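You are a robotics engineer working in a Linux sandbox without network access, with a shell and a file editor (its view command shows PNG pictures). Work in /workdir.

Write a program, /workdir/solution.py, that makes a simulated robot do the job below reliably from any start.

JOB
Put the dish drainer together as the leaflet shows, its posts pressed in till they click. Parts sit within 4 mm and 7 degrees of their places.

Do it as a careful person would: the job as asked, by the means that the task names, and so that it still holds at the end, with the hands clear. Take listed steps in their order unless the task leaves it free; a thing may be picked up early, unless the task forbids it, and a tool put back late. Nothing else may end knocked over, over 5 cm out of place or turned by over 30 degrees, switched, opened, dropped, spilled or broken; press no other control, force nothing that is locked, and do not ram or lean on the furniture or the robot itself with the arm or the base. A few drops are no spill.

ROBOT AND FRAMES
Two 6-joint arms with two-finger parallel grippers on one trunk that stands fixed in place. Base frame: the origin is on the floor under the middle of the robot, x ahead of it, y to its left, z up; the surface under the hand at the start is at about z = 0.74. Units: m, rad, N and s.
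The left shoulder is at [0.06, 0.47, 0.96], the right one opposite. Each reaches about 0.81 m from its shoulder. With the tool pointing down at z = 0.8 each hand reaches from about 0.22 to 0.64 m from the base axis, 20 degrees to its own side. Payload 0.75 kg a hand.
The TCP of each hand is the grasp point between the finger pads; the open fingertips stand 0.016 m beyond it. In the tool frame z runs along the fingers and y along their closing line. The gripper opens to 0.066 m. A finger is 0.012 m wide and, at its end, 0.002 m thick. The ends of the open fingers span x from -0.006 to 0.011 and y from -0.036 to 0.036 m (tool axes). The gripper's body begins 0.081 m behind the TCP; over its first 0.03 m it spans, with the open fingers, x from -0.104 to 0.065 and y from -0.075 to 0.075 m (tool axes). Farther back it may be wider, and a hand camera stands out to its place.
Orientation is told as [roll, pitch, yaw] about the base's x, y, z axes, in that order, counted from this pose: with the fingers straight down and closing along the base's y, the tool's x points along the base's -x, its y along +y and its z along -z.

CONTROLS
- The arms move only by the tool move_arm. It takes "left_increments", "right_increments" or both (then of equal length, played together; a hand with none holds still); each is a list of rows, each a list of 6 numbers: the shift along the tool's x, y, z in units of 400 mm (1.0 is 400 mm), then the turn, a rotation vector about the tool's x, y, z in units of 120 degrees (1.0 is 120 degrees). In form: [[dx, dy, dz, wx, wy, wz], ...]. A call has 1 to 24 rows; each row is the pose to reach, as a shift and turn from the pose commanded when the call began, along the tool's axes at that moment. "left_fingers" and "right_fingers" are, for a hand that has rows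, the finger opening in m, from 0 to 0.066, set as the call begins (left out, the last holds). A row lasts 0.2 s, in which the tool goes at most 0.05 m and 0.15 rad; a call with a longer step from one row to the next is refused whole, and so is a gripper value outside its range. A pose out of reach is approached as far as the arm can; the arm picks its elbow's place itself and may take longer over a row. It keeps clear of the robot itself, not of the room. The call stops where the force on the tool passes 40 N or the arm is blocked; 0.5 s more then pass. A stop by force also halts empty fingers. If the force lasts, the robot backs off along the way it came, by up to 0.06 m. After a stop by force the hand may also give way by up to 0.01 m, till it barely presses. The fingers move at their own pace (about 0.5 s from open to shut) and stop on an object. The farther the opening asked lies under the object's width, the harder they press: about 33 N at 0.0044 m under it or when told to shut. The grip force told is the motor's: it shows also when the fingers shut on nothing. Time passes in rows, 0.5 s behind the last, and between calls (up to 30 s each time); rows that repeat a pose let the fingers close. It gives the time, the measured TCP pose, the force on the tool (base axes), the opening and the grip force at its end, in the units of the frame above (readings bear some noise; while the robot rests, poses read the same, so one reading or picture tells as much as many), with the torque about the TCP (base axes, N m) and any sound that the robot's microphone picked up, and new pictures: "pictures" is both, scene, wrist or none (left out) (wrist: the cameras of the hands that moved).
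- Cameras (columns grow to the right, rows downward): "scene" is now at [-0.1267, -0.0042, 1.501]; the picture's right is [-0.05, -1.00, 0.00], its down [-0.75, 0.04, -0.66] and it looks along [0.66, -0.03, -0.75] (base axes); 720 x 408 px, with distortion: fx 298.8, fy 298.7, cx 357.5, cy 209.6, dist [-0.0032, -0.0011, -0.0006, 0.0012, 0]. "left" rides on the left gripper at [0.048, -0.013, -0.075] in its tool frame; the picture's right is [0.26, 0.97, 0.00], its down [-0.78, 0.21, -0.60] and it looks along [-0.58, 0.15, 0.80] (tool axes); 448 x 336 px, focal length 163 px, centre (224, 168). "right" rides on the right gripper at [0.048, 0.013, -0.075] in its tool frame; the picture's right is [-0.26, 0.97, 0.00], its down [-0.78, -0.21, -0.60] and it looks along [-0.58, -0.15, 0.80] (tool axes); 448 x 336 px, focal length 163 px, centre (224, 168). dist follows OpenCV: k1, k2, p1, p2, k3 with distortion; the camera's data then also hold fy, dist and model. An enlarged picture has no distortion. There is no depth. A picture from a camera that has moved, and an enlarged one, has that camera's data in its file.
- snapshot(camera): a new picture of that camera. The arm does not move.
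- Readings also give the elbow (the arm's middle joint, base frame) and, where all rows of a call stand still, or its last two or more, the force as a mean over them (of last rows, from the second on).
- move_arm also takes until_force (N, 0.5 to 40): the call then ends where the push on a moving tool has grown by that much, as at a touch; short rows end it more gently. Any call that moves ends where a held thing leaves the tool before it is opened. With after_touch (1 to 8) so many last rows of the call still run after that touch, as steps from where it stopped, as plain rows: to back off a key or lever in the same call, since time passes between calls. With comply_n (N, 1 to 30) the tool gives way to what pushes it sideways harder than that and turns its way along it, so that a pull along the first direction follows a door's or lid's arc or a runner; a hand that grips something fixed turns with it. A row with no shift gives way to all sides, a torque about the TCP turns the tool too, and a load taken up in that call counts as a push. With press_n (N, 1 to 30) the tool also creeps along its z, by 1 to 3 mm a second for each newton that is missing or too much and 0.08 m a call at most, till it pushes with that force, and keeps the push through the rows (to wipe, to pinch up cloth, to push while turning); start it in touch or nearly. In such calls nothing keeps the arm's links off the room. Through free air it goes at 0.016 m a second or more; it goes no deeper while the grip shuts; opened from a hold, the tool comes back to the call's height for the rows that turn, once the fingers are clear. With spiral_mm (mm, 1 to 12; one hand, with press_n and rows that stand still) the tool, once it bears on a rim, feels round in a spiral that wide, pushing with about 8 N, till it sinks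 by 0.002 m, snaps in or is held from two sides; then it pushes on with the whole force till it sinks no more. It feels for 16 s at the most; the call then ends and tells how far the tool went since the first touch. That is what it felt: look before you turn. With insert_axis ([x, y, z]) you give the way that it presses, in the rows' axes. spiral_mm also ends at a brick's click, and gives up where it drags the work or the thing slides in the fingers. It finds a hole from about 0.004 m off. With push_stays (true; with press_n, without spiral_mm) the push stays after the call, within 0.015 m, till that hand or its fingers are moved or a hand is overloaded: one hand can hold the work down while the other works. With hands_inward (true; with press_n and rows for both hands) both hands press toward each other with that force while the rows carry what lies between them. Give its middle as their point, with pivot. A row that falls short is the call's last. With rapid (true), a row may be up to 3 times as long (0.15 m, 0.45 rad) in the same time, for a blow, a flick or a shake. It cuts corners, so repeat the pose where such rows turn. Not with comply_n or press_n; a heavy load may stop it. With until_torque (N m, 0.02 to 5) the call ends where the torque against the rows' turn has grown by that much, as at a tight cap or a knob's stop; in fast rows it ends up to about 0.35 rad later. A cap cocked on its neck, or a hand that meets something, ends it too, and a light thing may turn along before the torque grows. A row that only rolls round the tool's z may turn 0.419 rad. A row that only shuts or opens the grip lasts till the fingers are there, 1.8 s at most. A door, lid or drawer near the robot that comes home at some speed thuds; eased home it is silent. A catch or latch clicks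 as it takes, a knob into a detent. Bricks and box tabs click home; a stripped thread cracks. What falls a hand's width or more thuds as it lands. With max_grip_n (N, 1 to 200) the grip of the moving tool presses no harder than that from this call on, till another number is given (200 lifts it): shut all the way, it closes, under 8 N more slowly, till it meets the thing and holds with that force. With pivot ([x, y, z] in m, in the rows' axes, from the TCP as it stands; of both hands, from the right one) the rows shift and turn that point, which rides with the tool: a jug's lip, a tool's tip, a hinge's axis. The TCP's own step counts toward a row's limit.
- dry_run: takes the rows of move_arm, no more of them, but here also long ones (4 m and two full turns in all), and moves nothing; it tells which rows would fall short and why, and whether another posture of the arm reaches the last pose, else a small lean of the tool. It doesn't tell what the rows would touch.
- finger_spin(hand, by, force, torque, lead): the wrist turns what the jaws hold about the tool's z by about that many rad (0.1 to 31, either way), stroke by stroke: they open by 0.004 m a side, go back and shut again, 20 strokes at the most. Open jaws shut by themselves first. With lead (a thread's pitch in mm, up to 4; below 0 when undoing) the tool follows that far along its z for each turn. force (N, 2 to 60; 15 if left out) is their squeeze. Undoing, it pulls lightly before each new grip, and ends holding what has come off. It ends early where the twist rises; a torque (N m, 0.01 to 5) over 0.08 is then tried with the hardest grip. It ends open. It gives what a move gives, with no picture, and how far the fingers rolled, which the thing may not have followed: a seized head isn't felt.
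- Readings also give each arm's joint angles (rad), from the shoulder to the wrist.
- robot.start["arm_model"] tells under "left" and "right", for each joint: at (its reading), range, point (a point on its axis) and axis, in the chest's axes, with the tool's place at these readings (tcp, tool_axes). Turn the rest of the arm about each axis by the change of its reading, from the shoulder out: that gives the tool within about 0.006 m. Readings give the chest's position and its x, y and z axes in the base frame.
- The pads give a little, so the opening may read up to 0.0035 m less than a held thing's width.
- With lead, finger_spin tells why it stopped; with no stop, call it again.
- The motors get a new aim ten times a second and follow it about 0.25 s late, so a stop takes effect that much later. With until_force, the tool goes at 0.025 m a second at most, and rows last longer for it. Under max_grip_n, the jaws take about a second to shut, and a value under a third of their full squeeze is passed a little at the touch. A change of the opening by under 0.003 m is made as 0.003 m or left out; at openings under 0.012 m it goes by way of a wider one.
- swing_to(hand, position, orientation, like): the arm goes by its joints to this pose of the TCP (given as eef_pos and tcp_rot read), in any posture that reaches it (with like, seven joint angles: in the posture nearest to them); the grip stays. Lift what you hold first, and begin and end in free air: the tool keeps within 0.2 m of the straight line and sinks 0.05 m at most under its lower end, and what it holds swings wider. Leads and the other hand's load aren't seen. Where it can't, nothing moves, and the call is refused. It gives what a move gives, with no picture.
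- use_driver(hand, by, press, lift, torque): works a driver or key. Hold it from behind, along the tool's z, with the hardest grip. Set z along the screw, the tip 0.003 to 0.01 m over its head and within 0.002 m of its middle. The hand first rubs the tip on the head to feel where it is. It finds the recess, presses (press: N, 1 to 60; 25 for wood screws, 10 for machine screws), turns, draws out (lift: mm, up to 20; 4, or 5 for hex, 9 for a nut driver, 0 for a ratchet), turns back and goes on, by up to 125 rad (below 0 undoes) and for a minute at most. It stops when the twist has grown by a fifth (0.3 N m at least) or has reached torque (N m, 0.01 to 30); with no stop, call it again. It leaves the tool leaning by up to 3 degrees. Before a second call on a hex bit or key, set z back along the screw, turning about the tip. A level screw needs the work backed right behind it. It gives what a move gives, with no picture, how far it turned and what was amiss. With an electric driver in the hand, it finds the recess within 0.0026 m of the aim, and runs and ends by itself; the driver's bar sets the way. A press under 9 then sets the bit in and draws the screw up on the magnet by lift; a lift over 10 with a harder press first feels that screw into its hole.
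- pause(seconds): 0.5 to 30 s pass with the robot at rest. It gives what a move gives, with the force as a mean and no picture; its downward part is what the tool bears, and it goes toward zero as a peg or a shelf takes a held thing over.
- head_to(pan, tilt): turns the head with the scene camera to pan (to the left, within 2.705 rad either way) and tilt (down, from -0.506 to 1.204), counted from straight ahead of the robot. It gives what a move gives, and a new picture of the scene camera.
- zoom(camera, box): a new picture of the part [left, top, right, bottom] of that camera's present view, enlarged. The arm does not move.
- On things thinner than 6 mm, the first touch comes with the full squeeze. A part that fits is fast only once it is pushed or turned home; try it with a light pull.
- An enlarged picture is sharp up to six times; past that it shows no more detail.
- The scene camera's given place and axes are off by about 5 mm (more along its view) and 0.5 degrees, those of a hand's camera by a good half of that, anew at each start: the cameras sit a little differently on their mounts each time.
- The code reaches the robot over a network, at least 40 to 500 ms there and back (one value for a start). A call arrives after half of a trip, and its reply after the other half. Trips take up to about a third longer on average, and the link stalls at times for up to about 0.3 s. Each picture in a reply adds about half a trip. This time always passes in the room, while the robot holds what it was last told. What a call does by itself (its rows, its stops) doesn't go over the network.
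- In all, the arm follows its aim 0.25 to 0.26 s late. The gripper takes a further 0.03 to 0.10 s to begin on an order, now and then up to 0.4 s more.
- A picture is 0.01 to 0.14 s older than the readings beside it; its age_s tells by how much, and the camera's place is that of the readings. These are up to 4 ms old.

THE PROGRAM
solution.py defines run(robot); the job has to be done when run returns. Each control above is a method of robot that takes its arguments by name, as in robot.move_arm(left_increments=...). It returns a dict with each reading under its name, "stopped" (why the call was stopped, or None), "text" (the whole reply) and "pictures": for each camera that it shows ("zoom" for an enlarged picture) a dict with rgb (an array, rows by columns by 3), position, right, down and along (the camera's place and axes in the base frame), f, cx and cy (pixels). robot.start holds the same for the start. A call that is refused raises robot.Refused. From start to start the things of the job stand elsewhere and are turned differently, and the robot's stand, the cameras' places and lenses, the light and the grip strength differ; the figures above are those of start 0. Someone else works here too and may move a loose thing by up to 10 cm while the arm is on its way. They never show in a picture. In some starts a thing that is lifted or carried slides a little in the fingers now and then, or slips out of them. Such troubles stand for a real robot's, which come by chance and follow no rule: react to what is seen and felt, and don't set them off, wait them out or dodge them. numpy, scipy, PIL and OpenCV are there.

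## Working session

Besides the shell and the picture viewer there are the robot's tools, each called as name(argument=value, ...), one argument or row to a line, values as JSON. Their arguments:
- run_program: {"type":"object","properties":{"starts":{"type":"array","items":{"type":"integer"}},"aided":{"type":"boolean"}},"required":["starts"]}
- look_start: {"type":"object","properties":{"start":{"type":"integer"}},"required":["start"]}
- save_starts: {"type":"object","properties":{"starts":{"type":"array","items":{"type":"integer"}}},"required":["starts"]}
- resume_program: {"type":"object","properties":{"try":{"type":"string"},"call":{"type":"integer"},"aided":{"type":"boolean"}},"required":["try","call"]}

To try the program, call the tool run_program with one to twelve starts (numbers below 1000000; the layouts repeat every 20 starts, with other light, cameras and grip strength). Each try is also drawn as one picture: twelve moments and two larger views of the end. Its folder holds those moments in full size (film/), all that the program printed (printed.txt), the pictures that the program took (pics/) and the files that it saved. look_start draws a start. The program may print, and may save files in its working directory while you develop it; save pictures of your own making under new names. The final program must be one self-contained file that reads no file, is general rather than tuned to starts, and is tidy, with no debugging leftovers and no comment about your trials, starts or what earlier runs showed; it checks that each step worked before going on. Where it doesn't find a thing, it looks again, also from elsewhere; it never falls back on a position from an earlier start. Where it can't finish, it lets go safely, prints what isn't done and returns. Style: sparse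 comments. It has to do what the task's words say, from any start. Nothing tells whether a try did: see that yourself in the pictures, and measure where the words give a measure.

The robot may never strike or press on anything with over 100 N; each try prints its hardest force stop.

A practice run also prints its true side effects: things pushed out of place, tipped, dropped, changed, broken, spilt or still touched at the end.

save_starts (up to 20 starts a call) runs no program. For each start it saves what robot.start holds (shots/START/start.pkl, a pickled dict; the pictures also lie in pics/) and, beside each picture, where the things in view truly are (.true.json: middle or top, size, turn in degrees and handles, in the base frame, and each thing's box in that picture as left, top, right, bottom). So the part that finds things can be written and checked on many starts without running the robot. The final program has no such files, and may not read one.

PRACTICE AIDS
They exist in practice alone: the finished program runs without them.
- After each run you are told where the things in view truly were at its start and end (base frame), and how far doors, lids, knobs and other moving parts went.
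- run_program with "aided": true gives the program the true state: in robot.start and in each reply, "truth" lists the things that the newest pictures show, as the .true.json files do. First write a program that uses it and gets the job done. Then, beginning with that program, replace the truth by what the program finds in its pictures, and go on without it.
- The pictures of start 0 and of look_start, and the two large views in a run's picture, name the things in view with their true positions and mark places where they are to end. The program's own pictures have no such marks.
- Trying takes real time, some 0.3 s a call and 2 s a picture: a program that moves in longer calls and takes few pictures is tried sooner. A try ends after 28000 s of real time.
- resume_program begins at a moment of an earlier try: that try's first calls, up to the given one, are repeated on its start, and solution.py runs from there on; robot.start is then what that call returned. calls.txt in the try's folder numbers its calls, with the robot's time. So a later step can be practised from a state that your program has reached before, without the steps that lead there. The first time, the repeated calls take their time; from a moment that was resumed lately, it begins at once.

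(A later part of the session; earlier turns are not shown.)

```bash
cd /workdir/dev; cat s7_job.py
```

```text
# ---------------------------------------------------------------- handling parts

class Handler(Finder):
    def views_of(self, arm, near, wide):
        return [self.zoom(arm.name, near, 0.012), self.zoom("scene", wide)]

    def grip_play(self, part, shift_mm, turn_deg):
        """A covariance for a held part that moves about the pads, by amounts along the tool's axes."""
        L = np.eye(6)
        L[:3, 3:] = np.cross(np.eye(3), self.foot(part) - part.grasp.pad).T
        return L @ np.diag(spread_of(shift_mm, turn_deg) ** 2) @ L.T

    def foot(self, part):
        return self.belief.value[part.name][:3, 3]

    def tool_for(self, part, seat, turn, height):
        return (along if seat.host else raised)(self.seat_pose(seat), height) @ turn @ inv(self.belief.value[part.name])

    def standing(self, part, seat):
        """How far the part is off the seat: sideways at its foot, in height, and in tilt."""
        D = inv(self.seat_pose(seat)) @ self.where(part)
        ends = part.shape.hull[part.shape.hull[:, 2] < 4 * MM] if part.shape.folds < 4 else np.zeros((1, 3))
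        side = min(norm((apply(D, ends) - apply(turn, ends))[:, :2]).max() for turn in part.shape.turns)
        return side, D[2, 3], tilt_of(D)

    def sits(self, part, seat, height=0.004):
        return (np.array(self.standing(part, seat)) < (0.004, height, 6.5 * DEG)).all()

    def level(self, host):
        """A seated host that a part has tipped falls back."""
        if host and host.seat:
            T = self.belief.value[host.name]
            self.belief.value[host.name] = flat(*T[:2, 3], host.seat.pose[2, 3], yaw_of(T))

    def follow_host(self, views, host):
        if host:
            self.level(host)
            slacks = [self.play(host, (0.5, 0.5, 0.1), (0, 0, 0.2)), self.play(host, (4, 4, 0.1), (0, 0, 2))]
            if host.seat:
                slacks.insert(1, self.play(host, 1, (3, 3, 1), np.zeros(3)))
            if not self.observe(views, host, *slacks):
                raise Trouble("the %s has been moved" % host.name, host)

    def approach(self, arm, part, grasp, hold):
        """Hovers before the part and measures it; False if it stands elsewhere than planned."""
        planned, host = self.hull(part), part.holder
        hover = along(self.where(part) @ hold, -BACK)
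        self.travel(arm, hover, 0.066 if Room(self, arm).clearance(hover, 0.066) > 0.012 else max(grasp.opening, 0.03), beside=part)
        views = self.views_of(arm, planned, np.vstack([planned, self.hull(host)]) if host else planned)
        self.follow_host(views[1:], host)
        if not self.observe(views, part, self.play(part, 1, 1), self.play(part, 5, 5)):
            raise Trouble("the %s is not where it was" % part.name, part)
        return norm(self.hull(part) - planned).max() < 0.012

    def withdraw(self, arm, grasp):
        self.relax(arm)
        self.grip(arm, grasp.opening, 3)
        self.anchor(arm)
        self.glide(arm, along(arm.pose, -BACK), grasp.pad, 0.02, 0.006)

    def take_hold(self, arm, part, grasp, hold):
        T, pad = self.where(part) @ hold, frame(grasp.pad)
        self.grip(arm, grasp.opening, 2)
        if self.glide(arm, along(T, -0.025), grasp.pad) or norm(arm.force) < 12:
            self.glide(arm, raised(T, 0.005 * grasp.touches), grasp.pad, 0.009, 0.002)
            if grasp.touches:
                self.sink(arm, T, grasp.pad)
        miss = arm.miss(T, grasp.pad)
        if norm(miss[:3] * (1, 1, 0.5 if grasp.touches else 1)) < 5 * MM:
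            self.grip(arm, 0.0, 5)
        note("  grip %.1f" % (arm.width / MM), miss[:3] / MM, miss[3:] / DEG)  # DEV
        if not max(grasp.width - 4.5 * MM, 0.8 * MM) < arm.width < grasp.width + 3 * MM:
            self.withdraw(arm, grasp)
            raise Trouble("the hand did not get hold of the %s" % part.name, part)
        off = untwist(inv(arm.pose @ pad) @ T @ pad) * (1, 0, 1, 0, 1, 0)
        self.put(part, arm.pose @ pad @ twist(off) @ inv(hold @ pad), np.zeros(6), arm)
        part.grasp = grasp
        self.belief.loosen(part.name, self.grip_play(part, (1.2, 0.5, 1.2), 2.0))

    def release(self, part, seat):
        """Lets go of a part that is borne by the seat."""
        arm = part.holder
        self.put(part, self.seated(part, seat) if self.sits(part, seat, 0.008) else self.where(part), spread_of(1.5, 1.5), seat.host)
        part.seat = seat if seat.host else None
        self.withdraw(arm, part.grasp)
        if not self.confirm(part, arm) or (part.seat and not self.sits(part, seat, 0.008)):
            raise Trouble("the %s is not seen in its place" % part.name, part)
        note("PLACED", part.name, np.array(self.standing(part, seat)) / (MM, MM, DEG))  # DEV

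    def comes_along(self, arm, seat):
        """Whether the seat's host has been lifted off the table."""
        host, saved, before = seat.host, self.belief.snapshot(), self.seat_pose(seat)
        views = self.views_of(arm, apply(before, corners(mm(-70, -70, 0), mm(70, 70, 25))), self.hull(host))
        seen = self.observe(views, host, self.play(host, (2, 2, 6), (2, 2, 1), seat.pose[:3, 3]))
        moved = gap(before, self.seat_pose(seat))
        note("  host moved", moved[:3] / MM, moved[3:] / DEG)  # DEV
        self.belief.restore(saved)
        return not seen or moved[2] > 4.5 * MM

    def draw_out(self, part):
        """Lifts the part out of its seat in short steps, and puts it back if it binds there."""
        arm, seat, foot = part.holder, part.seat, self.foot(part)
        self.relax(arm)
        start, axis = arm.pose, self.seat_pose(seat)[:3, 2]
        drag, checks = 5.5, [0.012, seat.depth + 0.006]
        for _ in range(20 + int(seat.depth / 0.002)):
            miss = arm.miss(start, foot)
            height = -miss[:3] @ axis
            note("  draw h %.1f" % (height / MM), miss[:2] / MM, miss[3:] / DEG, arm.force, arm.lead * 1e3)  # DEV
            if height > checks[0] or (-arm.force[2] > drag and height > 0.005):
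                if self.comes_along(arm, seat):
                    break
                drag, checks = max(drag, 1 - arm.force[2]), [h for h in checks if h > height]
                if not checks:
                    part.seat = None
                    return
            wish = 0.6 * miss
            wish[:3] += axis * (0.6 * height + 0.004)
            if self.nudge(arm, arm.step_for(wish, foot), 2):
                break
        self.sink(arm, start, foot)
        self.release(part, seat)
        raise Trouble("the %s binds in its seat" % part.name, part)

    def look_at_seat(self, part, seat):
        arm = part.holder
        near = np.vstack([self.hull(part), apply(self.seat_pose(seat), corners(mm(-45, -55, 15), mm(45, 55, 15)))])
        views = self.views_of(arm, near, near) + [self.zoom(self.other(arm).name, near)]
        self.follow_host(views, seat.host)
        if not self.observe(views, part, self.grip_play(part, (0.5, 0.2, 0.5), 1.0), self.grip_play(part, (4, 0.5, 4), (5, 8, 5)),
                            self.grip_play(part, (6, 0.5, 6), (12, 20, 8))):
            raise Trouble("the %s is not seen in the hand" % part.name, part)
        note("  standing", np.array(self.standing(part, seat)) / (MM, MM, DEG))  # DEV

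    def examine(self, part):
        """Finds how a held part lies in the fingers, trying its turns about their closing line."""
        arm, held, pad = part.holder, self.belief.value[part.name], frame(part.grasp.pad)
        around = apply(arm.pose, part.grasp.pad + corners(-0.08 * np.ones(3), 0.08 * np.ones(3)))
        views, fits = self.views_of(arm, around, around), []
        for lean in np.arange(-80, 81, 20) * DEG:
            self.belief.value[part.name] = pad @ twist(np.r_[0, 0, 0, lean * EY]) @ inv(pad) @ held
            fit = self.match(views, part, self.grip_play(part, (6, 0.5, 6), (6, 9, 6)), 3000)
            fits.append((fit.support * (fit.count > 20) - 0.03 * abs(lean), self.belief.value[part.name], fit))
        note("  examine", ["%.2f" % f[0] for f in fits])  # DEV
        support, self.belief.value[part.name], fit = max(fits, key=lambda f: f[0])
        if support < part.shape.trust:
            self.belief.value[part.name] = held
            raise Trouble("the %s is not seen in the hand" % part.name, part)
        fit.accept()

    def feed(self, part, seat, turn):
        """Lowers the part onto its seat's mouth, steering its foot; True once it has sunk in."""
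        arm, borne = part.holder, 0
        span = 0.0 if part.shape.folds > 2 else norm(part.shape.feet[:, :2]).max()
        steer = spread_of(0.3, (4, 4, 0.3 * MM / max(span, 0.003) / DEG)) * (1, 1, 20, 1, 1, 1)
        freedom = (2e-3, 1e-5, 1e-5, 0.02, 0.02, 0.02)
        for k in range(30):
            foot = self.foot(part)
            miss = arm.miss(self.tool_for(part, seat, turn, seat.depth), foot)
            over, off, bears = -miss[2], norm(miss[:2]) + span * abs(miss[5]), arm.force[2] > 4.5
            note("  feed over %.1f off %.1f" % (over / MM, off / MM), miss[:2] / MM, miss[3:] / DEG, arm.force, arm.lead * 1e3)  # DEV
            if over < -0.0045:
                return True
            borne += bears
            if borne > 9:
                break
            if bears and borne == 3:
                self.look_at_seat(part, seat)
                continue
            step = (1.0 if bears else 0.45) * arm.step_for(miss * (1, 1, 0, 1, 1, 1), foot, steer, freedom)
            if not bears and (over < 0 or off < 1.2 * MM + 0.25 * over + 0.1 * MM * k):
                step += arm.step_for(np.r_[-1.5 * MM * EZ, 0, 0, 0], foot)
            if self.nudge(arm, step, 2):
                break
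        return False

    def sink(self, arm, T, point, short=-0.003):
        """Lowers the tool's `point` till it is borne, which should be with the tool at T, or is only `short` above."""
        self.relax(arm)
        for _ in range(int(norm(arm.miss(T, point)[:3]) / 0.005) + 8):
            miss = arm.miss(T, point)
            note("  sink h %.1f" % (-miss[2] / MM), miss[:2] / MM, miss[3:] / DEG, arm.force)  # DEV
            if arm.force[2] > (4.5 if -miss[2] < 0.004 else 9) or -miss[2] < short:
                break
            wish = 0.4 * miss
            wish[2] = np.clip(0.6 * miss[2], -0.008, -0.002)
            if self.nudge(arm, arm.step_for(wish, point), 2):
                break

    def press(self, arm, point, clicks):
        """Pushes the tool's `point` straight down till a further click is heard or the fingers slide."""
        top = start = apply(arm.pose, point)
        for _ in range(16):
            here = apply(arm.pose, point)
            note("  press", (here - top) / MM, arm.force, arm.lead * 1e3)  # DEV
            if self.clicks > clicks or arm.force[2] > 33 or start[2] - here[2] > 0.004 or norm(here - top) > 0.008:
                break
            if arm.force[2] < 4:
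                start = here
            sideways = 0.4 * arm.force[:2] * (arm.force[2] > 4) - 600 * (here - top)[:2]
            if self.push(arm, point, np.r_[sideways, -4]):
                break
        return self.clicks > clicks

    def lower(self, part, seat, turn, click):
        """Takes the part from over the seat down into it; False if it catches on the way."""
        arm, clicks = part.holder, self.clicks
        if seat.depth:
            if not self.feed(part, seat, turn):
                return False
            self.look_at_seat(part, seat)
            if not self.sits(part, seat, seat.depth - 0.003):
                return False
        self.level(seat.host)
        seated = self.tool_for(part, seat, turn, 0.0)
        if click:
            self.sink(arm, seated, self.foot(part), 0.002)
            self.press(arm, self.foot(part), clicks)
        elif part.shape.pokes and seat.host:
            self.glide(arm, raised(seated, 0.005), self.foot(part), 0.003, 0.002)
        else:
            self.sink(arm, seated, self.foot(part))
            if seat.depth and abs(self.standing(part, seat)[1]) > 0.003:
                self.look_at_seat(part, seat)
                return self.sits(part, seat, 0.006)
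        return True

    def insert(self, part, seat, turn, click):
        """Puts the held part into the seat; a post is pressed home if `click`, and else left loose."""
        arm, clicks = part.holder, self.clicks
        self.travel(arm, self.tool_for(part, seat, turn, seat.depth + 0.018), beside=seat.host)
        for _ in range(4):
            self.look_at_seat(part, seat)
            T = self.tool_for(part, seat, turn, seat.depth + 0.008)
            if norm(gap(arm.pose, T)[3:]) > 10 * DEG or arm.joints(T)[1] > Chain.STRETCH - MM:
                raise Trouble("the %s has turned in the fingers" % part.name)
            self.glide(arm, T, self.foot(part), 0.008, 0.002)
            if self.lower(part, seat, turn, click):
                part.clicked = self.clicks > clicks
                return self.release(part, seat)
            self.relax(arm)
            self.glide(arm, raised(arm.pose, 0.014), self.foot(part))
        raise Trouble("the %s does not go in" % part.name, part)

    def poke(self, post):
        """Presses a post that stands loose in its socket home from above."""
        arms, shape, clicks = list(self.arms.values()), post.shape, self.clicks
        access = Access(arms, Room(self, None, [post]), shape, shape.pokes, self.where(post), 0.01)
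        while True:
            a, f, s = np.unravel_index(access.cost.argmin(), access.cost.shape)
            if np.isinf(access.cost[a, f, s]):
                raise Trouble("no hand reaches the head of the %s" % post.name)
            if access.checked(f, s):
                break
        arm, grasp, hold = arms[a], shape.pokes[f], shape.turns[s] @ shape.pokes[f].pose
        note("POKE", post.name, arm.name, access.cost[a, f, s], f)  # DEV
        self.park(self.other(arm))
        if self.approach(arm, post, grasp, hold):
            T = self.where(post) @ hold
            self.grip(arm, grasp.opening, 5)
            self.glide(arm, raised(T, 0.007), grasp.pad, 0.012, 0.0015)
            self.sink(arm, T, grasp.pad)
            post.clicked = self.press(arm, grasp.pad, clicks)
            self.relax(arm)
            self.glide(arm, along(raised(arm.pose, 0.01), -0.03), grasp.pad, 0.015, 0.006)


# ---------------------------------------------------------------- the job

class Job(Handler):
    def __init__(self, robot):
        super().__init__(robot)
        self.base = self.add("base", Base())
        self.hoop_board, self.post_board = self.add("hoop board", HoopBoard()), self.add("post board", PostBoard())
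        self.cup, self.dish = self.add("cutlery cup", Cup()), self.add("sponge dish", Dish())
        self.racks = {}
        hoops = self.stock("hoop", Hoop(), [Seat(self.hoop_board, *p, 10, 26) for p in HoopBoard.HOOPS])
        dividers = self.stock("divider", Divider(), [Seat(self.post_board, *p, 10, 17) for p in PostBoard.DIVIDERS])
        posts = self.stock("post", Post(), [Seat(self.post_board, *p, 12, 16) for p in PostBoard.POSTS])
        self.steps = [
            (hoops, [Seat(self.base, *p, Base.FLOOR, 18) for p in Base.HOOPS]),
            ([self.dish], [Seat(self.base, *Base.PEGS, Base.FLOOR, 12)]),
            ([self.cup], [Seat(self.base, *Base.WELL, Base.FLOOR, 14)]),
            (dividers, [Seat(self.cup, 0, y, 4, 76) for y in Cup.SLOTS]),
            (posts, [Seat(self.base, *p, 11, 13) for p in Base.POSTS])]
        self.places = {part: seats for parts, seats in self.steps for part in parts}

    def add(self, name, shape):
        thing = Thing(name, shape)
        self.belief.put(name, np.eye(4), np.zeros(6))
        self.things.append(thing)
        return thing

    def stock(self, name, shape, seats):
        parts = [self.add("%s %d" % (name, k + 1), shape) for k in range(len(seats))]
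        for part, seat in zip(parts, seats):
            part.holder, part.seat, self.racks[part] = seat.host, seat, seats
            self.belief.put(part.name, seat.pose, spread_of((0.7, 0.7, 0.3), 1.0))
        return parts

    def survey(self):
        arms = list(self.arms.values())
        for arm in arms:
            self.anchor(arm)
        self.send({arm: arm.rows(self.joint_line(arm, arm.q, arm.joints(self.parking(arm))[0])) for arm in arms}, width=0.066)
        self.scene = View(self.take(self.robot.head_to(pan=0.0, tilt=0.95))["pictures"]["scene"])
        views = self.overview()
        for thing in (self.base, self.cup, self.post_board, self.dish, self.hoop_board):
            self.locate(thing, views)
        self.earlier = views + [self.scene]
        for thing in self.things:
            thing.first = self.hull(thing) if thing.known else None

    def fence(self):
        """Keeps the hands off the wall on the left and off the leaflet behind the base."""
        left = self.arms["left"]
        left.wall = max(left.wall, self.hull(self.hoop_board)[:, 1].max() + 0.07)
        far, y = self.hull(self.base)[:, 0].max() + 0.015, self.where(self.base)[1, 3]
        self.keep_out = [solid([(far + d + 0.42 * z, y + s, TABLE + z) for d in (0, 0.3) for s in (-0.2, 0.35) for z in (0, 0.28)])]

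    def calibrate(self, arm):
        """Learns the arm's joint offsets from pictures of the base taken in different postures."""
        fingers = False
        for k, (yaw, lean, side) in enumerate(((0, 0, 0), (-60, 25, 0), (60, 20, -50), (0, 25, 40))):
            fingers = fingers or self.calibrate_fingers(arm)
            base = self.where(self.base)
            way = base[:3, 3] - arm.chain.shoulder
            out = np.arctan2(way[1], way[0])
            tip = out + side * DEG * arm.out
            R = rot(lean * DEG * np.array([np.sin(tip), -np.cos(tip), 0])) @ rot((out + yaw * DEG * arm.out) * EZ) @ DOWN
            gaze = R @ unit((-0.33, 0, 1))
            height = 0.19 if k == 0 else 0.15
            T = frame(base[:3, 3] + gaze * (height + 0.05) / gaze[2] - R @ arm.mount[:3, 3], R)
            T[2, 3] = TABLE + height
            while np.isinf(arm.comfort(T)[1]) and norm(T[:2, 3] - arm.chain.shoulder[:2]) > 0.3:
                T[:2, 3] -= 0.01 * unit(T[:2, 3] - arm.chain.shoulder[:2])
            while Room(self, arm).clearance(T, 0.066) < 0.035 and T[2, 3] < 1.0:
                T = raised(T, 0.01)
            if np.isfinite(arm.comfort(T)[1]):
                self.travel(arm, T, margin=0.035)
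                if not self.observe([self.zoom(arm.name, self.hull(self.base))], self.base, self.play(self.base, (0.2, 0.2, 0), 0)):
                    raise Trouble("the base has been moved", self.base)
        arm.calibrated = True
        self.park(arm)

    def park(self, arm):
        """Takes the hand aside, to where its camera sees the base from the side."""
        x, y, z = self.where(self.base)[:3, 3]
        T = self.aimed(arm, np.array([min(x - 0.08, 0.38), np.clip(y + arm.out * 0.36, -0.42, 0.42), 1.03]), np.array([x, y, z + 0.03]))
        self.go(arm, self.parking(arm) if T is None else T)

    def vacant(self, part, seats):
        return [s for s in seats if not any(t.seat is s for t in self.things if t is not part)]

    def done(self, part):
        return part.known and part.seat in self.places[part] and (part.clicked if part.shape.pokes else self.sits(part, part.seat))

    def levels(self, part, P):
        """The height of the free surface, of the table or the post board, over each of the table's points P; zero where there is none."""
        view, room = self.zoom("scene", P, 0.0), Room(self, None, [part])

        def colours(points):
            return view.logs()[tuple(view.project(points).clip(0, (view.w - 1, view.h - 1)).astype(int).T[::-1])]

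        def depth(body):
            return (body[:, :3] @ (P + 5 * MM * EZ).T + body[:, 3:]).max(0)
        tint = colours(P) - np.median(colours(apply(self.where(self.base), frame_edges(176, 121, 0)[:, :3])), 0)
        screened = hidden(view.pose[:3, 3], P - 0.004 * EX, [Trunk.plate] + placed(self.where(part), [part.shape.envelope]))
        bare = screened | ((tint.mean(1) > -0.55) & (np.ptp(tint, axis=1) < 0.25))
        level = TABLE * (bare & (np.min([depth(body) for body in room.flats], 0) > 0.002))
        level[depth(*placed(self.where(self.post_board), self.post_board.shape.flats)) < 0] = TABLE + 0.01
        return level * (cKDTree(room.cloud[room.cloud[:, 2] < TABLE + 0.12, :2]).query(P[:, :2])[0] > 0.005)

    def spots(self, part, ways):
        """Open places for the part in each of these ways of lying, turned every way: near the middle and near the part."""
        if not ways:
            return []
        grid = np.insert(np.mgrid[0.19:0.64:0.005, -0.56:0.56:0.005], 2, TABLE, 0).transpose(1, 2, 0)
        P = grid.reshape(-1, 3)
        level, spots = self.levels(part, P), []
        central = np.max([norm(P - arm.chain.shoulder) for arm in self.arms.values()], 0)
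        for way in ways:
            rest, period = part.shape.resting(rot(np.array(way) * DEG), 0.0)
            for yaw in yaw_of(self.where(self.base)) + np.arange(0, period - 0.1, np.pi / 4):
                T, patch = flat(0, 0, 0, yaw) @ rest, np.zeros((41, 41), np.uint8)
                cv2.fillConvexPoly(patch, cv2.convexHull(np.round(20 + apply(T, part.shape.hull)[:, 1::-1] / 0.005).astype(np.int32)), 1)
                patch, plane = cv2.dilate(patch, np.ones((3, 3), np.uint8)), level.reshape(grid.shape[:2])
                low, high = (op(plane, patch, borderValue=0).ravel() for op in (cv2.erode, cv2.dilate))
                free = (low > 0) & (low == high)
                for order in (central, central, norm(P - self.where(part)[:3, 3])):
                    if free.any():
                        k = np.where(free, order, np.inf).argmin()
                        spots.append(Seat(None, *(np.r_[P[k, :2], level[k]] + T[:3, 3]) / MM, 0, T[:3, :3]))
                        free &= norm(P - P[k]) > 0.04
        return spots

    def stages(self, part, lying=False):
        """Where the part can stand, or also lie, for a while."""
        seats = self.vacant(part, self.racks.get(part, []) + (self.places[part] if part.shape.pokes else []))
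        return seats + self.spots(part, ([] if part in self.racks else [(0, 0, 0)]) + (part.shape.falls if lying else []))

    def next_move(self, part, seat):
        move = self.plan(part, [seat])
        for lying, dear in ((False, 2.5), (True, 14)):
            if move.cost > dear:
                move = self.plan(part, [seat], self.stages(part, lying))
        return move

    def fetch(self, parts, seat):
        for part in parts:
            move = self.next_move(part, seat)
            if move.arm:
                break
        else:
            raise Trouble("no hand can bring the %s to its place" % part.name)
        arm, shape, clicks = move.arm, part.shape, self.clicks
        grasp = shape.grasps[move.grasp]
        hold = move.start @ grasp.pose
        note("FETCH", part.name, arm.name, "%.2f lean %.0f" % (move.cost, np.arccos(-(self.where(part) @ hold)[2, 2]) / DEG), grasp.pose[:3, 3] / MM)  # DEV
        self.park(self.other(arm))
        try:
            if not self.approach(arm, part, grasp, hold) or self.done(part):
                return
            self.take_hold(arm, part, grasp, hold)
            if shape.pokes and self.clicks > clicks:
                part.clicked = True
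                return self.release(part, part.seat)
            if part.seat:
                self.draw_out(part)
        except Trouble:
            self.rating(arm, shape)[move.grasp] += 0.5
            raise
        self.glide(arm, raised(arm.pose, 0.012), self.foot(part), 0.012, 0.004)

    def deliver(self, part, move, seat=None):
        """Puts the held part into its seat, or somewhere to be gripped anew."""
        note("DELIVER", part.name, "%.2f" % move.cost, move.stop is seat)  # DEV
        if not move.arm:
            raise Trouble("the %s cannot be brought to its place" % part.name, part)
        self.park(self.other(move.arm))
        self.insert(part, move.stop, move.turn, click=bool(part.shape.pokes) and move.stop is seat and not part.grasp.touches)

    def put_by(self, part):
        move = self.plan(part, self.stages(part))
        self.deliver(part, move if move.arm else self.plan(part, self.stages(part, lying=True)))

    def advance(self, parts, seats):
        """One move towards filling the step's farthest open seat."""
        for part in filter(None, map(self.held, self.arms.values())):
            if part not in parts:
                return self.put_by(part)
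        source = self.seat_pose(self.racks.get(parts[0], seats)[0])[:3, 3]
        shoulder = min((arm.chain.shoulder for arm in self.arms.values()), key=lambda p: norm(p - source))
        seat = max((s for s in seats if not any(p.seat is s and self.done(p) for p in parts)),
                   key=lambda s: norm(self.seat_pose(s)[:3, 3] - shoulder))
        middle = self.where(self.base)[:3, 3]
        todo = sorted((p for p in parts if not self.done(p)),
                      key=lambda p: (not isinstance(p.holder, Arm), p.seat is not seat, norm(self.where(p)[:3, 3] - middle)))
        part = todo[0]
        if isinstance(part.holder, Arm):
            self.deliver(part, self.next_move(part, seat), seat)
        elif part.shape.pokes and part.seat is seat and self.sits(part, seat, 0.006):
            self.poke(part)
        else:
            self.fetch(todo[:1] if part.seat is seat else todo, seat)

    def recover(self, thing):
        """Finds a thing again: where it was, in a seat nearby, or anywhere on the table."""
        if thing.known and (self.confirm(thing) or self.look_closer(thing)):
            return
        last = self.where(thing)
        seats = [seat for seat in self.vacant(thing, self.racks.get(thing, []) + self.places.get(thing, [])) if seat.host.known]
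        for seat in seats:
            if norm(self.seat_pose(seat)[:2, 3] - last[:2, 3]) < 0.015:
                self.put(thing, self.seat_pose(seat), spread_of((1, 1, 3), 2), seat.host)
                thing.seat = seat
                if self.confirm(thing) or self.look_closer(thing):
                    return
        self.put(thing, last, spread_of(5, 5))
        thing.known, thing.clicked, thing.seat = False, False, None
        self.search(thing)
        for seat in seats:
            if self.sits(thing, seat, 0.008):
                self.put(thing, self.seated(thing, seat), spread_of(1.5, 1.5), seat.host)
                thing.seat = seat
                self.confirm(thing)
        note("FOUND", thing.name, self.hull(thing).mean(0) / MM, "tilt %.0f" % (tilt_of(self.where(thing)) / DEG), bool(thing.seat))  # DEV

    def regroup(self, doubted):
        """Takes the hands aside and checks the doubted things and all that stands free."""
        for arm in self.arms.values():
            self.go(arm, self.parking(arm), 0.04)
        for thing in self.things:
            if thing.holder is None or thing in doubted:
                self.examine(thing) if isinstance(thing.holder, Arm) else self.recover(thing)

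    def assemble(self):
        """Works through the steps, and looks each one over with the hands aside before going on."""
        doubted, troubles, most, checked = [t for t in self.things if not t.known], 0, 0, 0
        for _ in range(130):
            try:
                if doubted:
                    self.regroup(doubted)
                    doubted = []
                if not self.keep_out:
                    self.fence()
                for arm in self.arms.values():
                    if not arm.calibrated:
                        self.calibrate(arm)
                done = [part for part in self.places if self.done(part)]
                if len(done) > most:
                    troubles, most = 0, len(done)
                step = next((k for k, (parts, _) in enumerate(self.steps) if set(parts) - set(done)), len(self.steps))
                if step > checked:
                    doubted = self.steps[step - 1][0] if step < len(self.steps) else done
                elif step == len(self.steps):
                    return
                else:
                    checkpoint(self)  # DEV
                    self.advance(*self.steps[step])
                checked = step
            except Trouble as trouble:
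                note("TROUBLE", trouble)  # DEV
                print("Looking again: %s." % trouble)
                doubted, troubles = doubted + [trouble.thing], troubles + 1
                if troubles > 6:
                    raise
        raise Trouble("the job takes too many moves")

    def set_down(self, part):
        """Leaves a held part in a free place, or else lowers it till it is borne."""
        arm = part.holder
        try:
            self.put_by(part)
        except Trouble:
            if part.holder is arm:
                self.sink(arm, raised(arm.pose, TABLE - self.hull(part)[:, 2].min()), self.foot(part))
                self.lose(part)
                self.withdraw(arm, part.grasp)

    def stand_down(self):
        for arm in self.arms.values():
            try:
                if self.held(arm):
                    self.set_down(self.held(arm))
                self.go(arm, self.parking(arm), 0.04)
            except (Trouble, self.robot.Refused) as trouble:
                print("The %s hand stays where it is: %s." % (arm.name, trouble))

    def work(self):
        try:
            self.survey()
            self.assemble()
        except (Trouble, self.robot.Refused) as trouble:
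            print("Stopped: %s." % trouble)
        self.stand_down()
        left = [part.name for part in self.places if not self.done(part)]
        print("Not done: %s." % ", ".join(left) if left else "The dish drainer is put together.")


def run(robot):
    Job(robot).work()
```

```bash
cd /workdir/dev; cat s4_rig.py s6_find.py
```

```text
# ---------------------------------------------------------------- moving and looking

class Trouble(Exception):
    """A step went wrong; `thing` may not be where it was believed."""

    def __init__(self, message, thing=None):
        super().__init__(message)
        self.thing = thing


class Thing:
    """Its pose is kept relative to its holder: an arm, another thing, or None for the room."""

    def __init__(self, name, shape):
        self.name, self.shape = name, shape
        self.known = self.clicked = False
        self.holder = self.seat = self.grasp = self.first = None

    def chain(self):
        links = [self]
        while links[-1].holder:
            links.append(links[-1].holder)
        return links


class Rig:
    """The robot's calls, and what its pictures tell about where things are."""

    def __init__(self, robot):
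        self.robot = robot
        self.belief = Belief()
        self.belief.put("scene", np.zeros(6), spread_of(7, 0.6))
        self.arms = {side: Arm(side, robot.start, self.belief) for side in ("left", "right")}
        self.scene = View(robot.start["pictures"]["scene"])
        self.things, self.earlier = [], []
        self.clicks = 0

    def take(self, reply):
        for arm in self.arms.values():
            arm.read(reply)
        self.clicks += any(word in str(reply.get("heard")) for word in ("snap", "click"))
        return reply

    def held(self, arm):
        return next((t for t in self.things if t.holder is arm), None)

    def lose(self, part):
        self.put(part, self.where(part), spread_of(5, 5))
        part.known, part.seat = False, None

    def check_grips(self):
        for arm in self.arms.values():
            part = self.held(arm)
            if part and arm.width < max(part.grasp.width - 5 * MM, 0.8 * MM):
                self.lose(part)
                raise Trouble("the %s has slipped out of the fingers" % part.name, part)

    def anchor(self, arm):
        """Commands the arm outright to rest where it is, as the robot's own record of the command can shift."""
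        lead = arm.free_lead()
        lead[1] = arm.slack(arm.q)[:, 1].mean()
        T = arm.chain.forward(arm.q + lead)
        orientation = Rotation.from_matrix(T[:3, :3] @ DOWN).as_euler("xyz")
        try:
            reply = self.take(self.robot.swing_to(hand=arm.name, position=T[:3, 3].tolist(),
                                                  orientation=orientation.tolist(), like=list(arm.angles)))
            arm.command = arm.reading if reply["stopped"] else T
        except self.robot.Refused:
            note("REFUSED")  # DEV
            pass
        arm.lead = arm.chain.inverse(arm.command)[0] - arm.q

    def send(self, poses, hold=0, width=None, **options):
        """Commands each arm in `poses` through its list; returns why the motion stopped, if it did."""
        total = max(map(len, poses.values())) + hold
        for first in range(0, total, 24):
            call = dict(options)
            for arm, P in poses.items():
                P = [arm.chain.within_reach(T) for T in (P + P[-1:] * total)[first:min(first + 24, total)]]
                steps = [untwist(inv(arm.command) @ T) / np.repeat([0.4, 120 * DEG], 3) for T in P]
                call[arm.name + "_increments"] = np.round(steps, 7).tolist()
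                if width is not None and first == 0:
                    call[arm.name + "_fingers"] = float(np.clip(width, 0, 0.066))
                arm.command = P[-1]
            reply = self.take(self.robot.move_arm(**call))
            for arm in self.arms.values():
                if reply["stopped"] and arm in poses:
                    arm.command = arm.reading
                arm.lead = arm.chain.inverse(arm.command)[0] - arm.q
                if arm in poses and np.abs(arm.lead[[2, 4]]).max() > 0.075 and norm(arm.force) < 12:
                    note("ADRIFT", arm.lead * 1e3, arm.force)  # DEV
                    self.anchor(arm)
            self.check_grips()
            if reply["stopped"]:
                return reply["stopped"]
        return None

    def follow(self, arm, path, **options):
        """Takes the arm through a list of joint angles."""
        before = arm.q
        stopped = self.send({arm: arm.rows(path)}, hold=1, **options)
        self.belief.loosen(arm.name, np.r_[[2e-4] * 6, [0.3 * MM] * 3, np.zeros(6)] * np.sqrt(norm(arm.q - before)))
        return stopped

    @staticmethod
    def eased(n):
        t = np.arange(1, n + 1) / n
        return t * t * (3 - 2 * t)

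    def joint_line(self, arm, q0, q1, pace=0.028):
        x = gap(arm.chain.forward(q0), arm.chain.forward(q1))
        n = int(max(norm(x[:3]) / pace, norm(x[3:]) / 0.09, np.abs(q1 - q0).max() / 0.1)) + 2
        return [q0 + (q1 - q0) * t for t in self.eased(n)]

    def nudge(self, arm, step, hold=0, **options):
        """Adds a step to the joint commands, so that what a joint lags behind is kept."""
        lead = arm.taken_up(arm.q, step)
        x = gap(arm.reading, arm.chain.forward(arm.q + step))
        n = 2 + int(max(norm(x[:3]) / 0.005, norm(x[3:]) / 0.03))
        poses = [arm.command]
        for t in np.arange(1, n + 1) / n:
            poses += arm.bridge(poses[-1], arm.chain.forward(arm.q + lead + t * step))
        return self.send({arm: poses[1:]}, hold, **options)

    def glide(self, arm, T, point=np.zeros(3), stride=0.015, within=0.003):
        """Takes the tool's `point` straight to its place in T, step by step; True once it is there."""
        way = arm.miss(T, point)[:3]
        for _ in range(int(norm(way) / stride) + 9):
            miss = arm.miss(T, point)
            if norm(miss[:3] * (1, 1, 0.7)) < within and norm(miss[3:]) < 7 * within:
                return True
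            ahead = miss[:3] @ unit(way)
            wish = 0.7 * miss
            wish[:3] += unit(way) * (np.clip(0.9 * ahead, -stride, stride) - 0.7 * ahead)
            if self.nudge(arm, arm.step_for(wish, point)) or -arm.force @ unit(way) > 14:
                note("  glide blocked", arm.force)  # DEV
                break
        return False

    def push(self, arm, point, force):
        """Adds to the commands what makes the tool's `point` push with `force` more."""
        step = arm.slope(point)[:3].T @ force / arm.STIFFNESS
        return self.send({arm: arm.bridge(arm.command, arm.chain.forward(arm.q + arm.lead + step))}, hold=2)

    def relax(self, arm):
        """Takes off any push, leaving the shoulder in the middle of its slack."""
        arm.lead[1] = arm.slack(arm.q)[:, 1].mean()
        self.follow(arm, [arm.q])

    def grip(self, arm, width, rows=4, **options):
        return self.send({arm: [arm.command]}, hold=rows, width=width, **options)

    def put(self, thing, T, sigma, holder=None):
        """Sets the thing's pose in the room, and what it rides on."""
        thing.holder, thing.known = holder, True
        self.belief.put(thing.name, inv(self.where(holder)) @ T, sigma)

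    def where(self, thing, values=None):
        values = values or self.belief.value
        if thing is None:
            return np.eye(4)
        if isinstance(thing, Arm):
            return thing.true(thing.q, values)
        return self.where(thing.holder, values) @ values[thing.name]

    def hull(self, thing):
        return apply(self.where(thing), thing.shape.hull)

    def eye(self, camera, values=None):
        values = values or self.belief.value
        if camera == "scene":
            return nudged(self.scene.told, values["scene"])
        arm = self.arms[camera]
        return arm.true(arm.q, values) @ arm.lens(values)

    def view(self, camera, picture):
        view = View(picture)
        view.camera, view.pose, view.robot = camera, self.eye(camera), self.robot_solids(camera)
        return view

    def zoom(self, camera, points, margin=0.02, grain=0.35 * MM):
        """An enlarged picture that holds the world points, as far as the camera sees them, with pixels no finer than `grain`."""
        whole = self.scene if camera == "scene" else self.arms[camera].whole
        P = apply(inv(self.eye(camera)), points)
        size = np.array([whole.w, whole.h], float)
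        uv, pad = whole.pixels(P), margin * whole.f / np.maximum(P[:, 2:], 0.05)
        lo, hi = np.clip((uv - pad).min(0), 0, size), np.clip((uv + pad).max(0), 0, size)
        share = min(max(((hi - lo) / size).max(), 1 / 5.5, grain * whole.f / max(P[:, 2].mean(), 0.05)), 0.95)
        middle = np.clip((lo + hi) / 2, share * size / 2, size - share * size / 2)
        window = np.r_[middle - share * size / 2, middle + share * size / 2]
        return self.view(camera, self.robot.zoom(camera=camera, box=window.round(1).tolist())["pictures"]["zoom"])

    def robot_solids(self, camera):
        solids = [Trunk.plate]
        for side, arm in self.arms.items():
            solids += placed(arm.pose, Gripper.fingers(arm.width) + (Gripper.body if side != camera else []))
            solids.append(rod(*arm.chain.links(arm.q), 0.035))
        return solids

    def blockers(self, view, but):
        solids = list(view.robot)
        for other in self.things:
            if other.known and other not in but:
                solids += placed(self.where(other), other.shape.solids)
        return placed(inv(self.eye(view.camera)), solids)

    def prior(self, view, thing):
        """The thing in the camera's frame, its slope by the state, and the noise beside the state."""
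        camera = view.camera
        if thing.holder and thing.holder.name == camera:
            def pose(values):
                return inv(thing.holder.lens(values)) @ values[thing.name]
            shake = spread_of(0.05, 0.02)
        else:
            def pose(values):
                return inv(self.eye(camera, values)) @ self.where(thing, values)
            shake = spread_of(0.1, 0.005) if camera == "scene" else spread_of(0.2, 0.08)
        T, H = self.belief.jacobian(pose, {camera} | {link.name for link in thing.chain()})
        lever = np.eye(6)
        lever[:3, 3:] = np.cross(T[:3, 3], np.eye(3))
        noise = lever @ np.diag(shake ** 2) @ lever.T + np.diag(spread_of((0.2, 0.2, 0.2 + 1.5 * norm(T[:3, 3])), 0.12) ** 2)
        return T, H, noise

    def match(self, views, thing, slack=None, tries=1500):
        """Fits the thing to the views, starting from the belief widened by `slack`; `accept` takes the result in."""
        priors = [self.prior(view, thing) for view in views]
        H = np.vstack([p[1] for p in priors])
        slack = np.zeros((6, 6)) if slack is None else slack
        own = H[:, self.belief.index[thing.name]]
        S = H @ self.belief.cov @ H.T + own @ slack @ own.T + block_diag(*[p[2] for p in priors])
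        root = np.linalg.cholesky(S)
        sights = [Sight(view, thing.shape.visible, lambda x, T=p[0], L=root[6 * k:6 * k + 6]: nudged(T, L @ x),
                        self.blockers(view, [thing])) for k, (view, p) in enumerate(zip(views, priors))]
        fit = Fit(sights, np.ones(len(root))).find(tries)

        def accept():
            self.belief.loosen(thing.name, slack)
            self.belief.absorb(H, root, fit)
        fit.accept = accept
        return fit

    def play(self, thing, shift_mm, turn_deg, point=None):
        """A covariance for a thing that shifts and turns about `point`, by amounts along its own axes."""
        R = self.belief.value[thing.name][:3, :3]
        L = block_diag(R, R)
        L[:3, 3:] = np.cross(R.T, -R @ (thing.shape.middle if point is None else point)).T
        return L @ np.diag(spread_of(shift_mm, turn_deg) ** 2) @ L.T

    def observe(self, views, thing, *slacks, gain=0.05):
        """Updates the thing from the views, allowing it ever more play till it fits well."""
        best = None
        for k, slack in enumerate(slacks or [None]):
            fit = self.match(views, thing, slack, 1500 * (k + 1))
            note("  see", thing.name, [v.camera for v in views], k, fit)  # DEV
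            if fit.count > 20 and fit.support > (best.support + gain if best else thing.shape.trust):
                best = fit
                if fit.support > thing.shape.trust + 0.14:
                    break
        if best:
            best.accept()
        return best is not None

    def calibrate_fingers(self, arm):
        view = self.zoom(arm.name, apply(arm.pose, mm((0, -45, 0), (0, 45, 0), (0, 0, 16))), 0.012, 0.0)
        T, H = self.belief.jacobian(lambda values: inv(arm.lens(values)), [arm.name])
        root = np.linalg.cholesky(H @ self.belief.cov @ H.T + np.diag(spread_of(0.3, 0.3) ** 2))
        edges = Gripper.edges(arm.width)
        fit = Fit([Sight(view, lambda eye: edges, lambda x: nudged(T, root @ x))], np.ones(6)).find(3000)
        note("  fingers", arm.name, fit)  # DEV
        if fit.support > 0.7:
            self.belief.absorb(H, root, fit)
        return fit.support > 0.7


# ---------------------------------------------------------------- finding things

def moved_edges(T, E):
    return np.c_[apply(T, E[:, :3]), E[:, 3:6] @ T[:3, :3].T, E[:, 6:9] @ T[:3, :3].T, E[:, 9:]]


def on_table(P):
    return (P[..., 0] > 0.17) & (P[..., 0] < 0.75) & (np.abs(P[..., 1]) < 0.62)


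def scan(view, edges, shape, rests, grain, keep):
    """The poses on the table in which a shape's edges meet most of the picture's, to within `grain`."""
    radius = norm(shape.hull - shape.middle).max()
    centre = view.on_level((view.w / 2, view.h / 2), TABLE)[0]
    per_metre = view.f / norm(centre - view.pose[:3, 3])
    spread = min((4, 8, 12, 16), key=lambda s: abs(np.log(s / per_metre / max(grain, 0.07 * radius))))
    grid = np.mgrid[0:view.w:0.7 * spread, 0:view.h:0.7 * spread].reshape(2, -1).T
    back, found = inv(view.pose), []
    for rest, period in rests:
        places = view.on_level(grid, apply(rest, shape.middle)[2])
        places = places[on_table(places) & (view.rays(grid)[:, 2] < -0.2)]
        if not len(places):
            continue
        at = places.mean(0)
        shifts = ((places - at) @ back[:3, :3].T).astype(np.float32)
        for yaw in np.linspace(0, period, int(period * radius * per_metre / spread / 1.3) + 1, endpoint=False):
            T = flat(*at[:2], 0, yaw) @ rest
            sight = Sight(view, edges, lambda x: back @ T)
            if sight.prepare(None) < 10:
                continue
            rows = np.unique(sight.uv // spread @ (1, 10000), return_index=True)[1]
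            P = apply(back @ T, sight.E[rows, :3]).astype(np.float32)
            score = np.concatenate([sight.evidence(view.pixels(P + some[:, None]), spread, rows)
                                    for some in np.array_split(shifts, 1 + len(shifts) // 1500)]) / len(P) ** 0.4
            for _ in range(2):
                k = score.argmax()
                found.append((score[k], frame(places[k] - at) @ T))
                score[norm(places - places[k]) < 0.025] = -1
    best = []
    for score, T in sorted(found, key=lambda c: -c[0]):
        if len(best) < keep and all(norm(apply(T, shape.hull) - apply(U, shape.hull)).max() > 0.025 for _, U in best):
            best.append((score, T))
    return best


class Finder(Planner):
    def outline(self, thing):
        """The edges of a thing and of what stands in it."""
        members = [(t.shape, self.belief.value[t.name]) for t in self.things if t.holder is thing]
        members.append((thing.shape, np.eye(4)))
        solids = [placed(T, shape.solids) for shape, T in members]

        def edges(eye):
            parts = [moved_edges(T, shape.visible(apply(inv(T), eye))) for shape, T in members]
            return np.vstack([E[~hidden(eye, E[:, :3], sum(solids[:k] + solids[k + 1:], []))] for k, E in enumerate(parts)])
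        return edges

    def family(self, thing):
        return [t for t in self.things if thing in t.chain()]

    def overview(self):
        return [self.zoom("scene", [(x, y + s, TABLE) for x in (0.25, 0.72) for s in (-0.25, 0.25)], 0.0) for y in (0.33, 0.0, -0.33)]

    def fresh(self, view, thing):
        """The view without the edges of other known things, nor those of what has been there all along."""
        mask = np.ones((view.h, view.w), np.uint8)
        if view.camera == "scene" and thing.first is not None:
            mask = cv2.dilate(view.changes(self.earlier).astype(np.uint8), np.ones((5, 5), np.uint8))
            cv2.fillConvexPoly(mask, cv2.convexHull(view.project(thing.first).astype(np.int32)), 1)
        for other in self.things:
            sight = Sight(view, other.shape.visible, lambda x: inv(view.pose) @ self.where(other))
            if other.known and thing not in other.chain() and sight.prepare(None):
                run = sight.normal[:, ::-1] * (1, -1) * (0.002 * view.f / sight.depth)[:, None]
                cv2.polylines(mask, np.stack([sight.uv - run, sight.uv + run], 1).round().astype(np.int32), False, 0, 3)
        return view.masked(mask)

    def candidates(self, thing, views, rests, grain, loose, keep, merit=0):
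        """Poses that fit one of the views, the best first."""
        edges, shape, found = self.outline(thing), thing.shape, []
        rough = sorted(((*hit, view) for view in views for hit in scan(view, edges, shape, rests, grain, keep)), key=lambda c: -c[0])
        for _, T, view in rough[:keep]:
            def pose(x):
                return nudged(T @ frame(shape.middle), x) @ frame(-shape.middle)
            sight = Sight(view, edges, lambda x: inv(view.pose) @ pose(x), self.blockers(view, self.family(thing)))
            fit = Fit([sight], loose).search([8, 4, 2], 2000).refine()
            if fit.support > 0.8 * shape.trust and fit.merit > merit:
                found.append((fit.merit, pose(fit.x)))
            note("  cand", thing.name, "%.1f" % _, pose(fit.x)[:3, 3], "%.0f %.0f" % (yaw_of(pose(fit.x)) / DEG, tilt_of(pose(fit.x)) / DEG), fit)  # DEV
        return [T for _, T in sorted(found, key=lambda c: -c[0])]

    def mark(self, thing, known):
        for member in self.family(thing):
            member.known = known
        return known

    def locate(self, thing, views):
        """Looks for a thing that stands upright on the table, and confirms it in a closer picture."""
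        shape, camera = thing.shape, views[0].camera
        rest = shape.resting(np.eye(3), TABLE if shape.floors else TABLE + 0.007)
        loose = spread_of((8, 8, 3), (0.5, 0.5, 3)) if shape.floors else spread_of((8, 8, 6), (7, 7, 6))
        for view in views:
            view.pose, view.cache = self.eye(camera), {}
        for T in self.candidates(thing, views, [rest], 0.006, loose, 6, 90 if shape.floors else 25)[:2]:
            saved = self.belief.snapshot()
            if shape.floors:
                eye = self.eye(camera)[:3, 3]
                p = eye + (T[:3, 3] - eye) * (TABLE - eye[2]) / (T[2, 3] - eye[2])
                self.put(thing, flat(*p, yaw_of(T)), spread_of((15, 15, 0.3), (0.05, 0.05, 2)))
            else:
                self.put(thing, T, spread_of(6, 4))
            if self.observe([self.zoom(camera, self.hull(thing))], thing):
                return self.mark(thing, True)
            self.belief.restore(saved)
        return self.mark(thing, False)

    def spot(self, part, views):
        """Looks for a part that may lie any way up, and confirms it from above and with a hand's camera."""
        shape, eye = part.shape, views[0].pose[:3, 3]
        rests = [shape.resting(R, TABLE + 0.01) for R in shape.leanings()]
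        poses = self.candidates(part, [self.fresh(view, part) for view in views], rests, 0.011, spread_of((8, 8, 10), 10), 20)
        for _ in range(2):
            middles = [apply(T, shape.middle) for T in poses]
            here = [norm(p - middles[0]) < 0.07 for p in middles]
            rivals, poses = [T for T, h in zip(poses, here) if h][:8], [T for T, h in zip(poses, here) if not h]
            arm = next((arm for arm in self.free_arms(middles[0]) if self.peer(arm, middles[0])), None) if rivals else None
            if not arm:
                continue
            around = np.vstack([apply(T, shape.hull) for T in rivals])
            closer = [self.fresh(self.zoom(camera, around), part) for camera in ("scene", arm.name)]
            saved, results = self.belief.snapshot(), []
            for T in rivals:
                self.put(part, T, np.zeros(6))
                along_ray = np.r_[0.018 * unit(T[:3, 3] - eye), 0, 0, 0]
                for slack in (self.play(part, 3, 7) + np.outer(along_ray, along_ray), self.play(part, 2, 3)):
                    fit = self.match(closer, part, slack, 4000)
                    fit.accept()
                note("  rival", self.hull(part).mean(0), "%.0f" % (tilt_of(self.where(part)) / DEG), fit)  # DEV
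                results.append((fit.merit * (fit.support > shape.trust), self.belief.snapshot()))
                self.belief.restore(saved)
            merit, belief = max(results, key=lambda r: r[0])
            self.belief.restore(belief if merit > 25 else saved)
            self.mark(part, merit > 25)
            self.go(arm, self.parking(arm), 0.04)
            if part.known:
                return True
        return self.mark(part, False)

    def free_arms(self, p):
        return sorted((a for a in self.arms.values() if not self.held(a)), key=lambda a: norm(a.chain.shoulder - p))

    def seated(self, part, seat):
        """The part's pose if it sat exactly in the seat."""
        return min(self.seat_pose(seat) @ part.shape.turns, key=lambda T: norm(gap(T, self.where(part))[3:]))

    def confirm(self, thing, arm=None):
        """Whether the thing is in its seat or about where it is believed, as seen from above and by the arm's camera."""
        views = [self.zoom(camera, self.hull(thing)) for camera in ["scene"] + ([arm.name] if arm else [])]
        if thing.shape.floors:
            return self.observe(views, thing, self.play(thing, (1, 1, 0), (0, 0, 0.3)), self.play(thing, (8, 8, 0), (0, 0, 3)))
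        if thing.seat:
            saved = self.belief.snapshot()
            self.put(thing, self.seated(thing, thing.seat), spread_of(0.9, 1.0), thing.seat.host)
            if self.observe(views, thing, None, self.play(thing, thing.shape.stray, 4), gain=0.12):
                return True
            self.belief.restore(saved)
        return self.observe(views, thing, self.play(thing, 0.7, 0.7), self.play(thing, 4, 4))

    def peer(self, arm, target):
        """Brings the hand's camera to look down at `target` from its own side."""
        inward = (arm.chain.shoulder - target) * (1, 1, 0)
        T = self.aimed(arm, target + np.clip(norm(inward) - 0.3, -0.04, 0.14) * unit(inward) + (1.06 - target[2]) * EZ, target)
        if T is not None:
            self.go(arm, T, 0.04)
        return T is not None

    def look_closer(self, thing):
        target = self.hull(thing).mean(0)
        for arm in self.free_arms(target):
            seen = self.peer(arm, target) and self.confirm(thing, arm)
            self.go(arm, self.parking(arm), 0.04)
            if seen:
                return True
        return False

    def search(self, thing):
        """Looks where the thing was last, then all over the table, from above and with the hands' cameras."""
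        last, find = np.r_[self.hull(thing).mean(0)[:2], TABLE], self.locate if thing.shape.floors else self.spot
        area = corners((-0.15, -0.15, 0), (0.15, 0.15, 0.05))
        if not thing.shape.floors and on_table(last) and find(thing, [self.zoom("scene", last + area, 0.0)]):
            return
        if find(thing, self.overview()):
            return
        places = [np.array([x, y, TABLE]) for x in (0.3, 0.52) for y in (-0.38, -0.13, 0.13, 0.38)]
        for place in sorted(places, key=lambda p: norm(p - last)):
            for arm in self.free_arms(place)[:1]:
                self.go(self.other(arm), self.parking(self.other(arm)), 0.04)
                if self.peer(arm, place) and find(thing, [self.zoom(arm.name, place + area)]):
                    return self.go(arm, self.parking(arm), 0.04)
        raise Trouble("the %s was not found" % thing.name)
```

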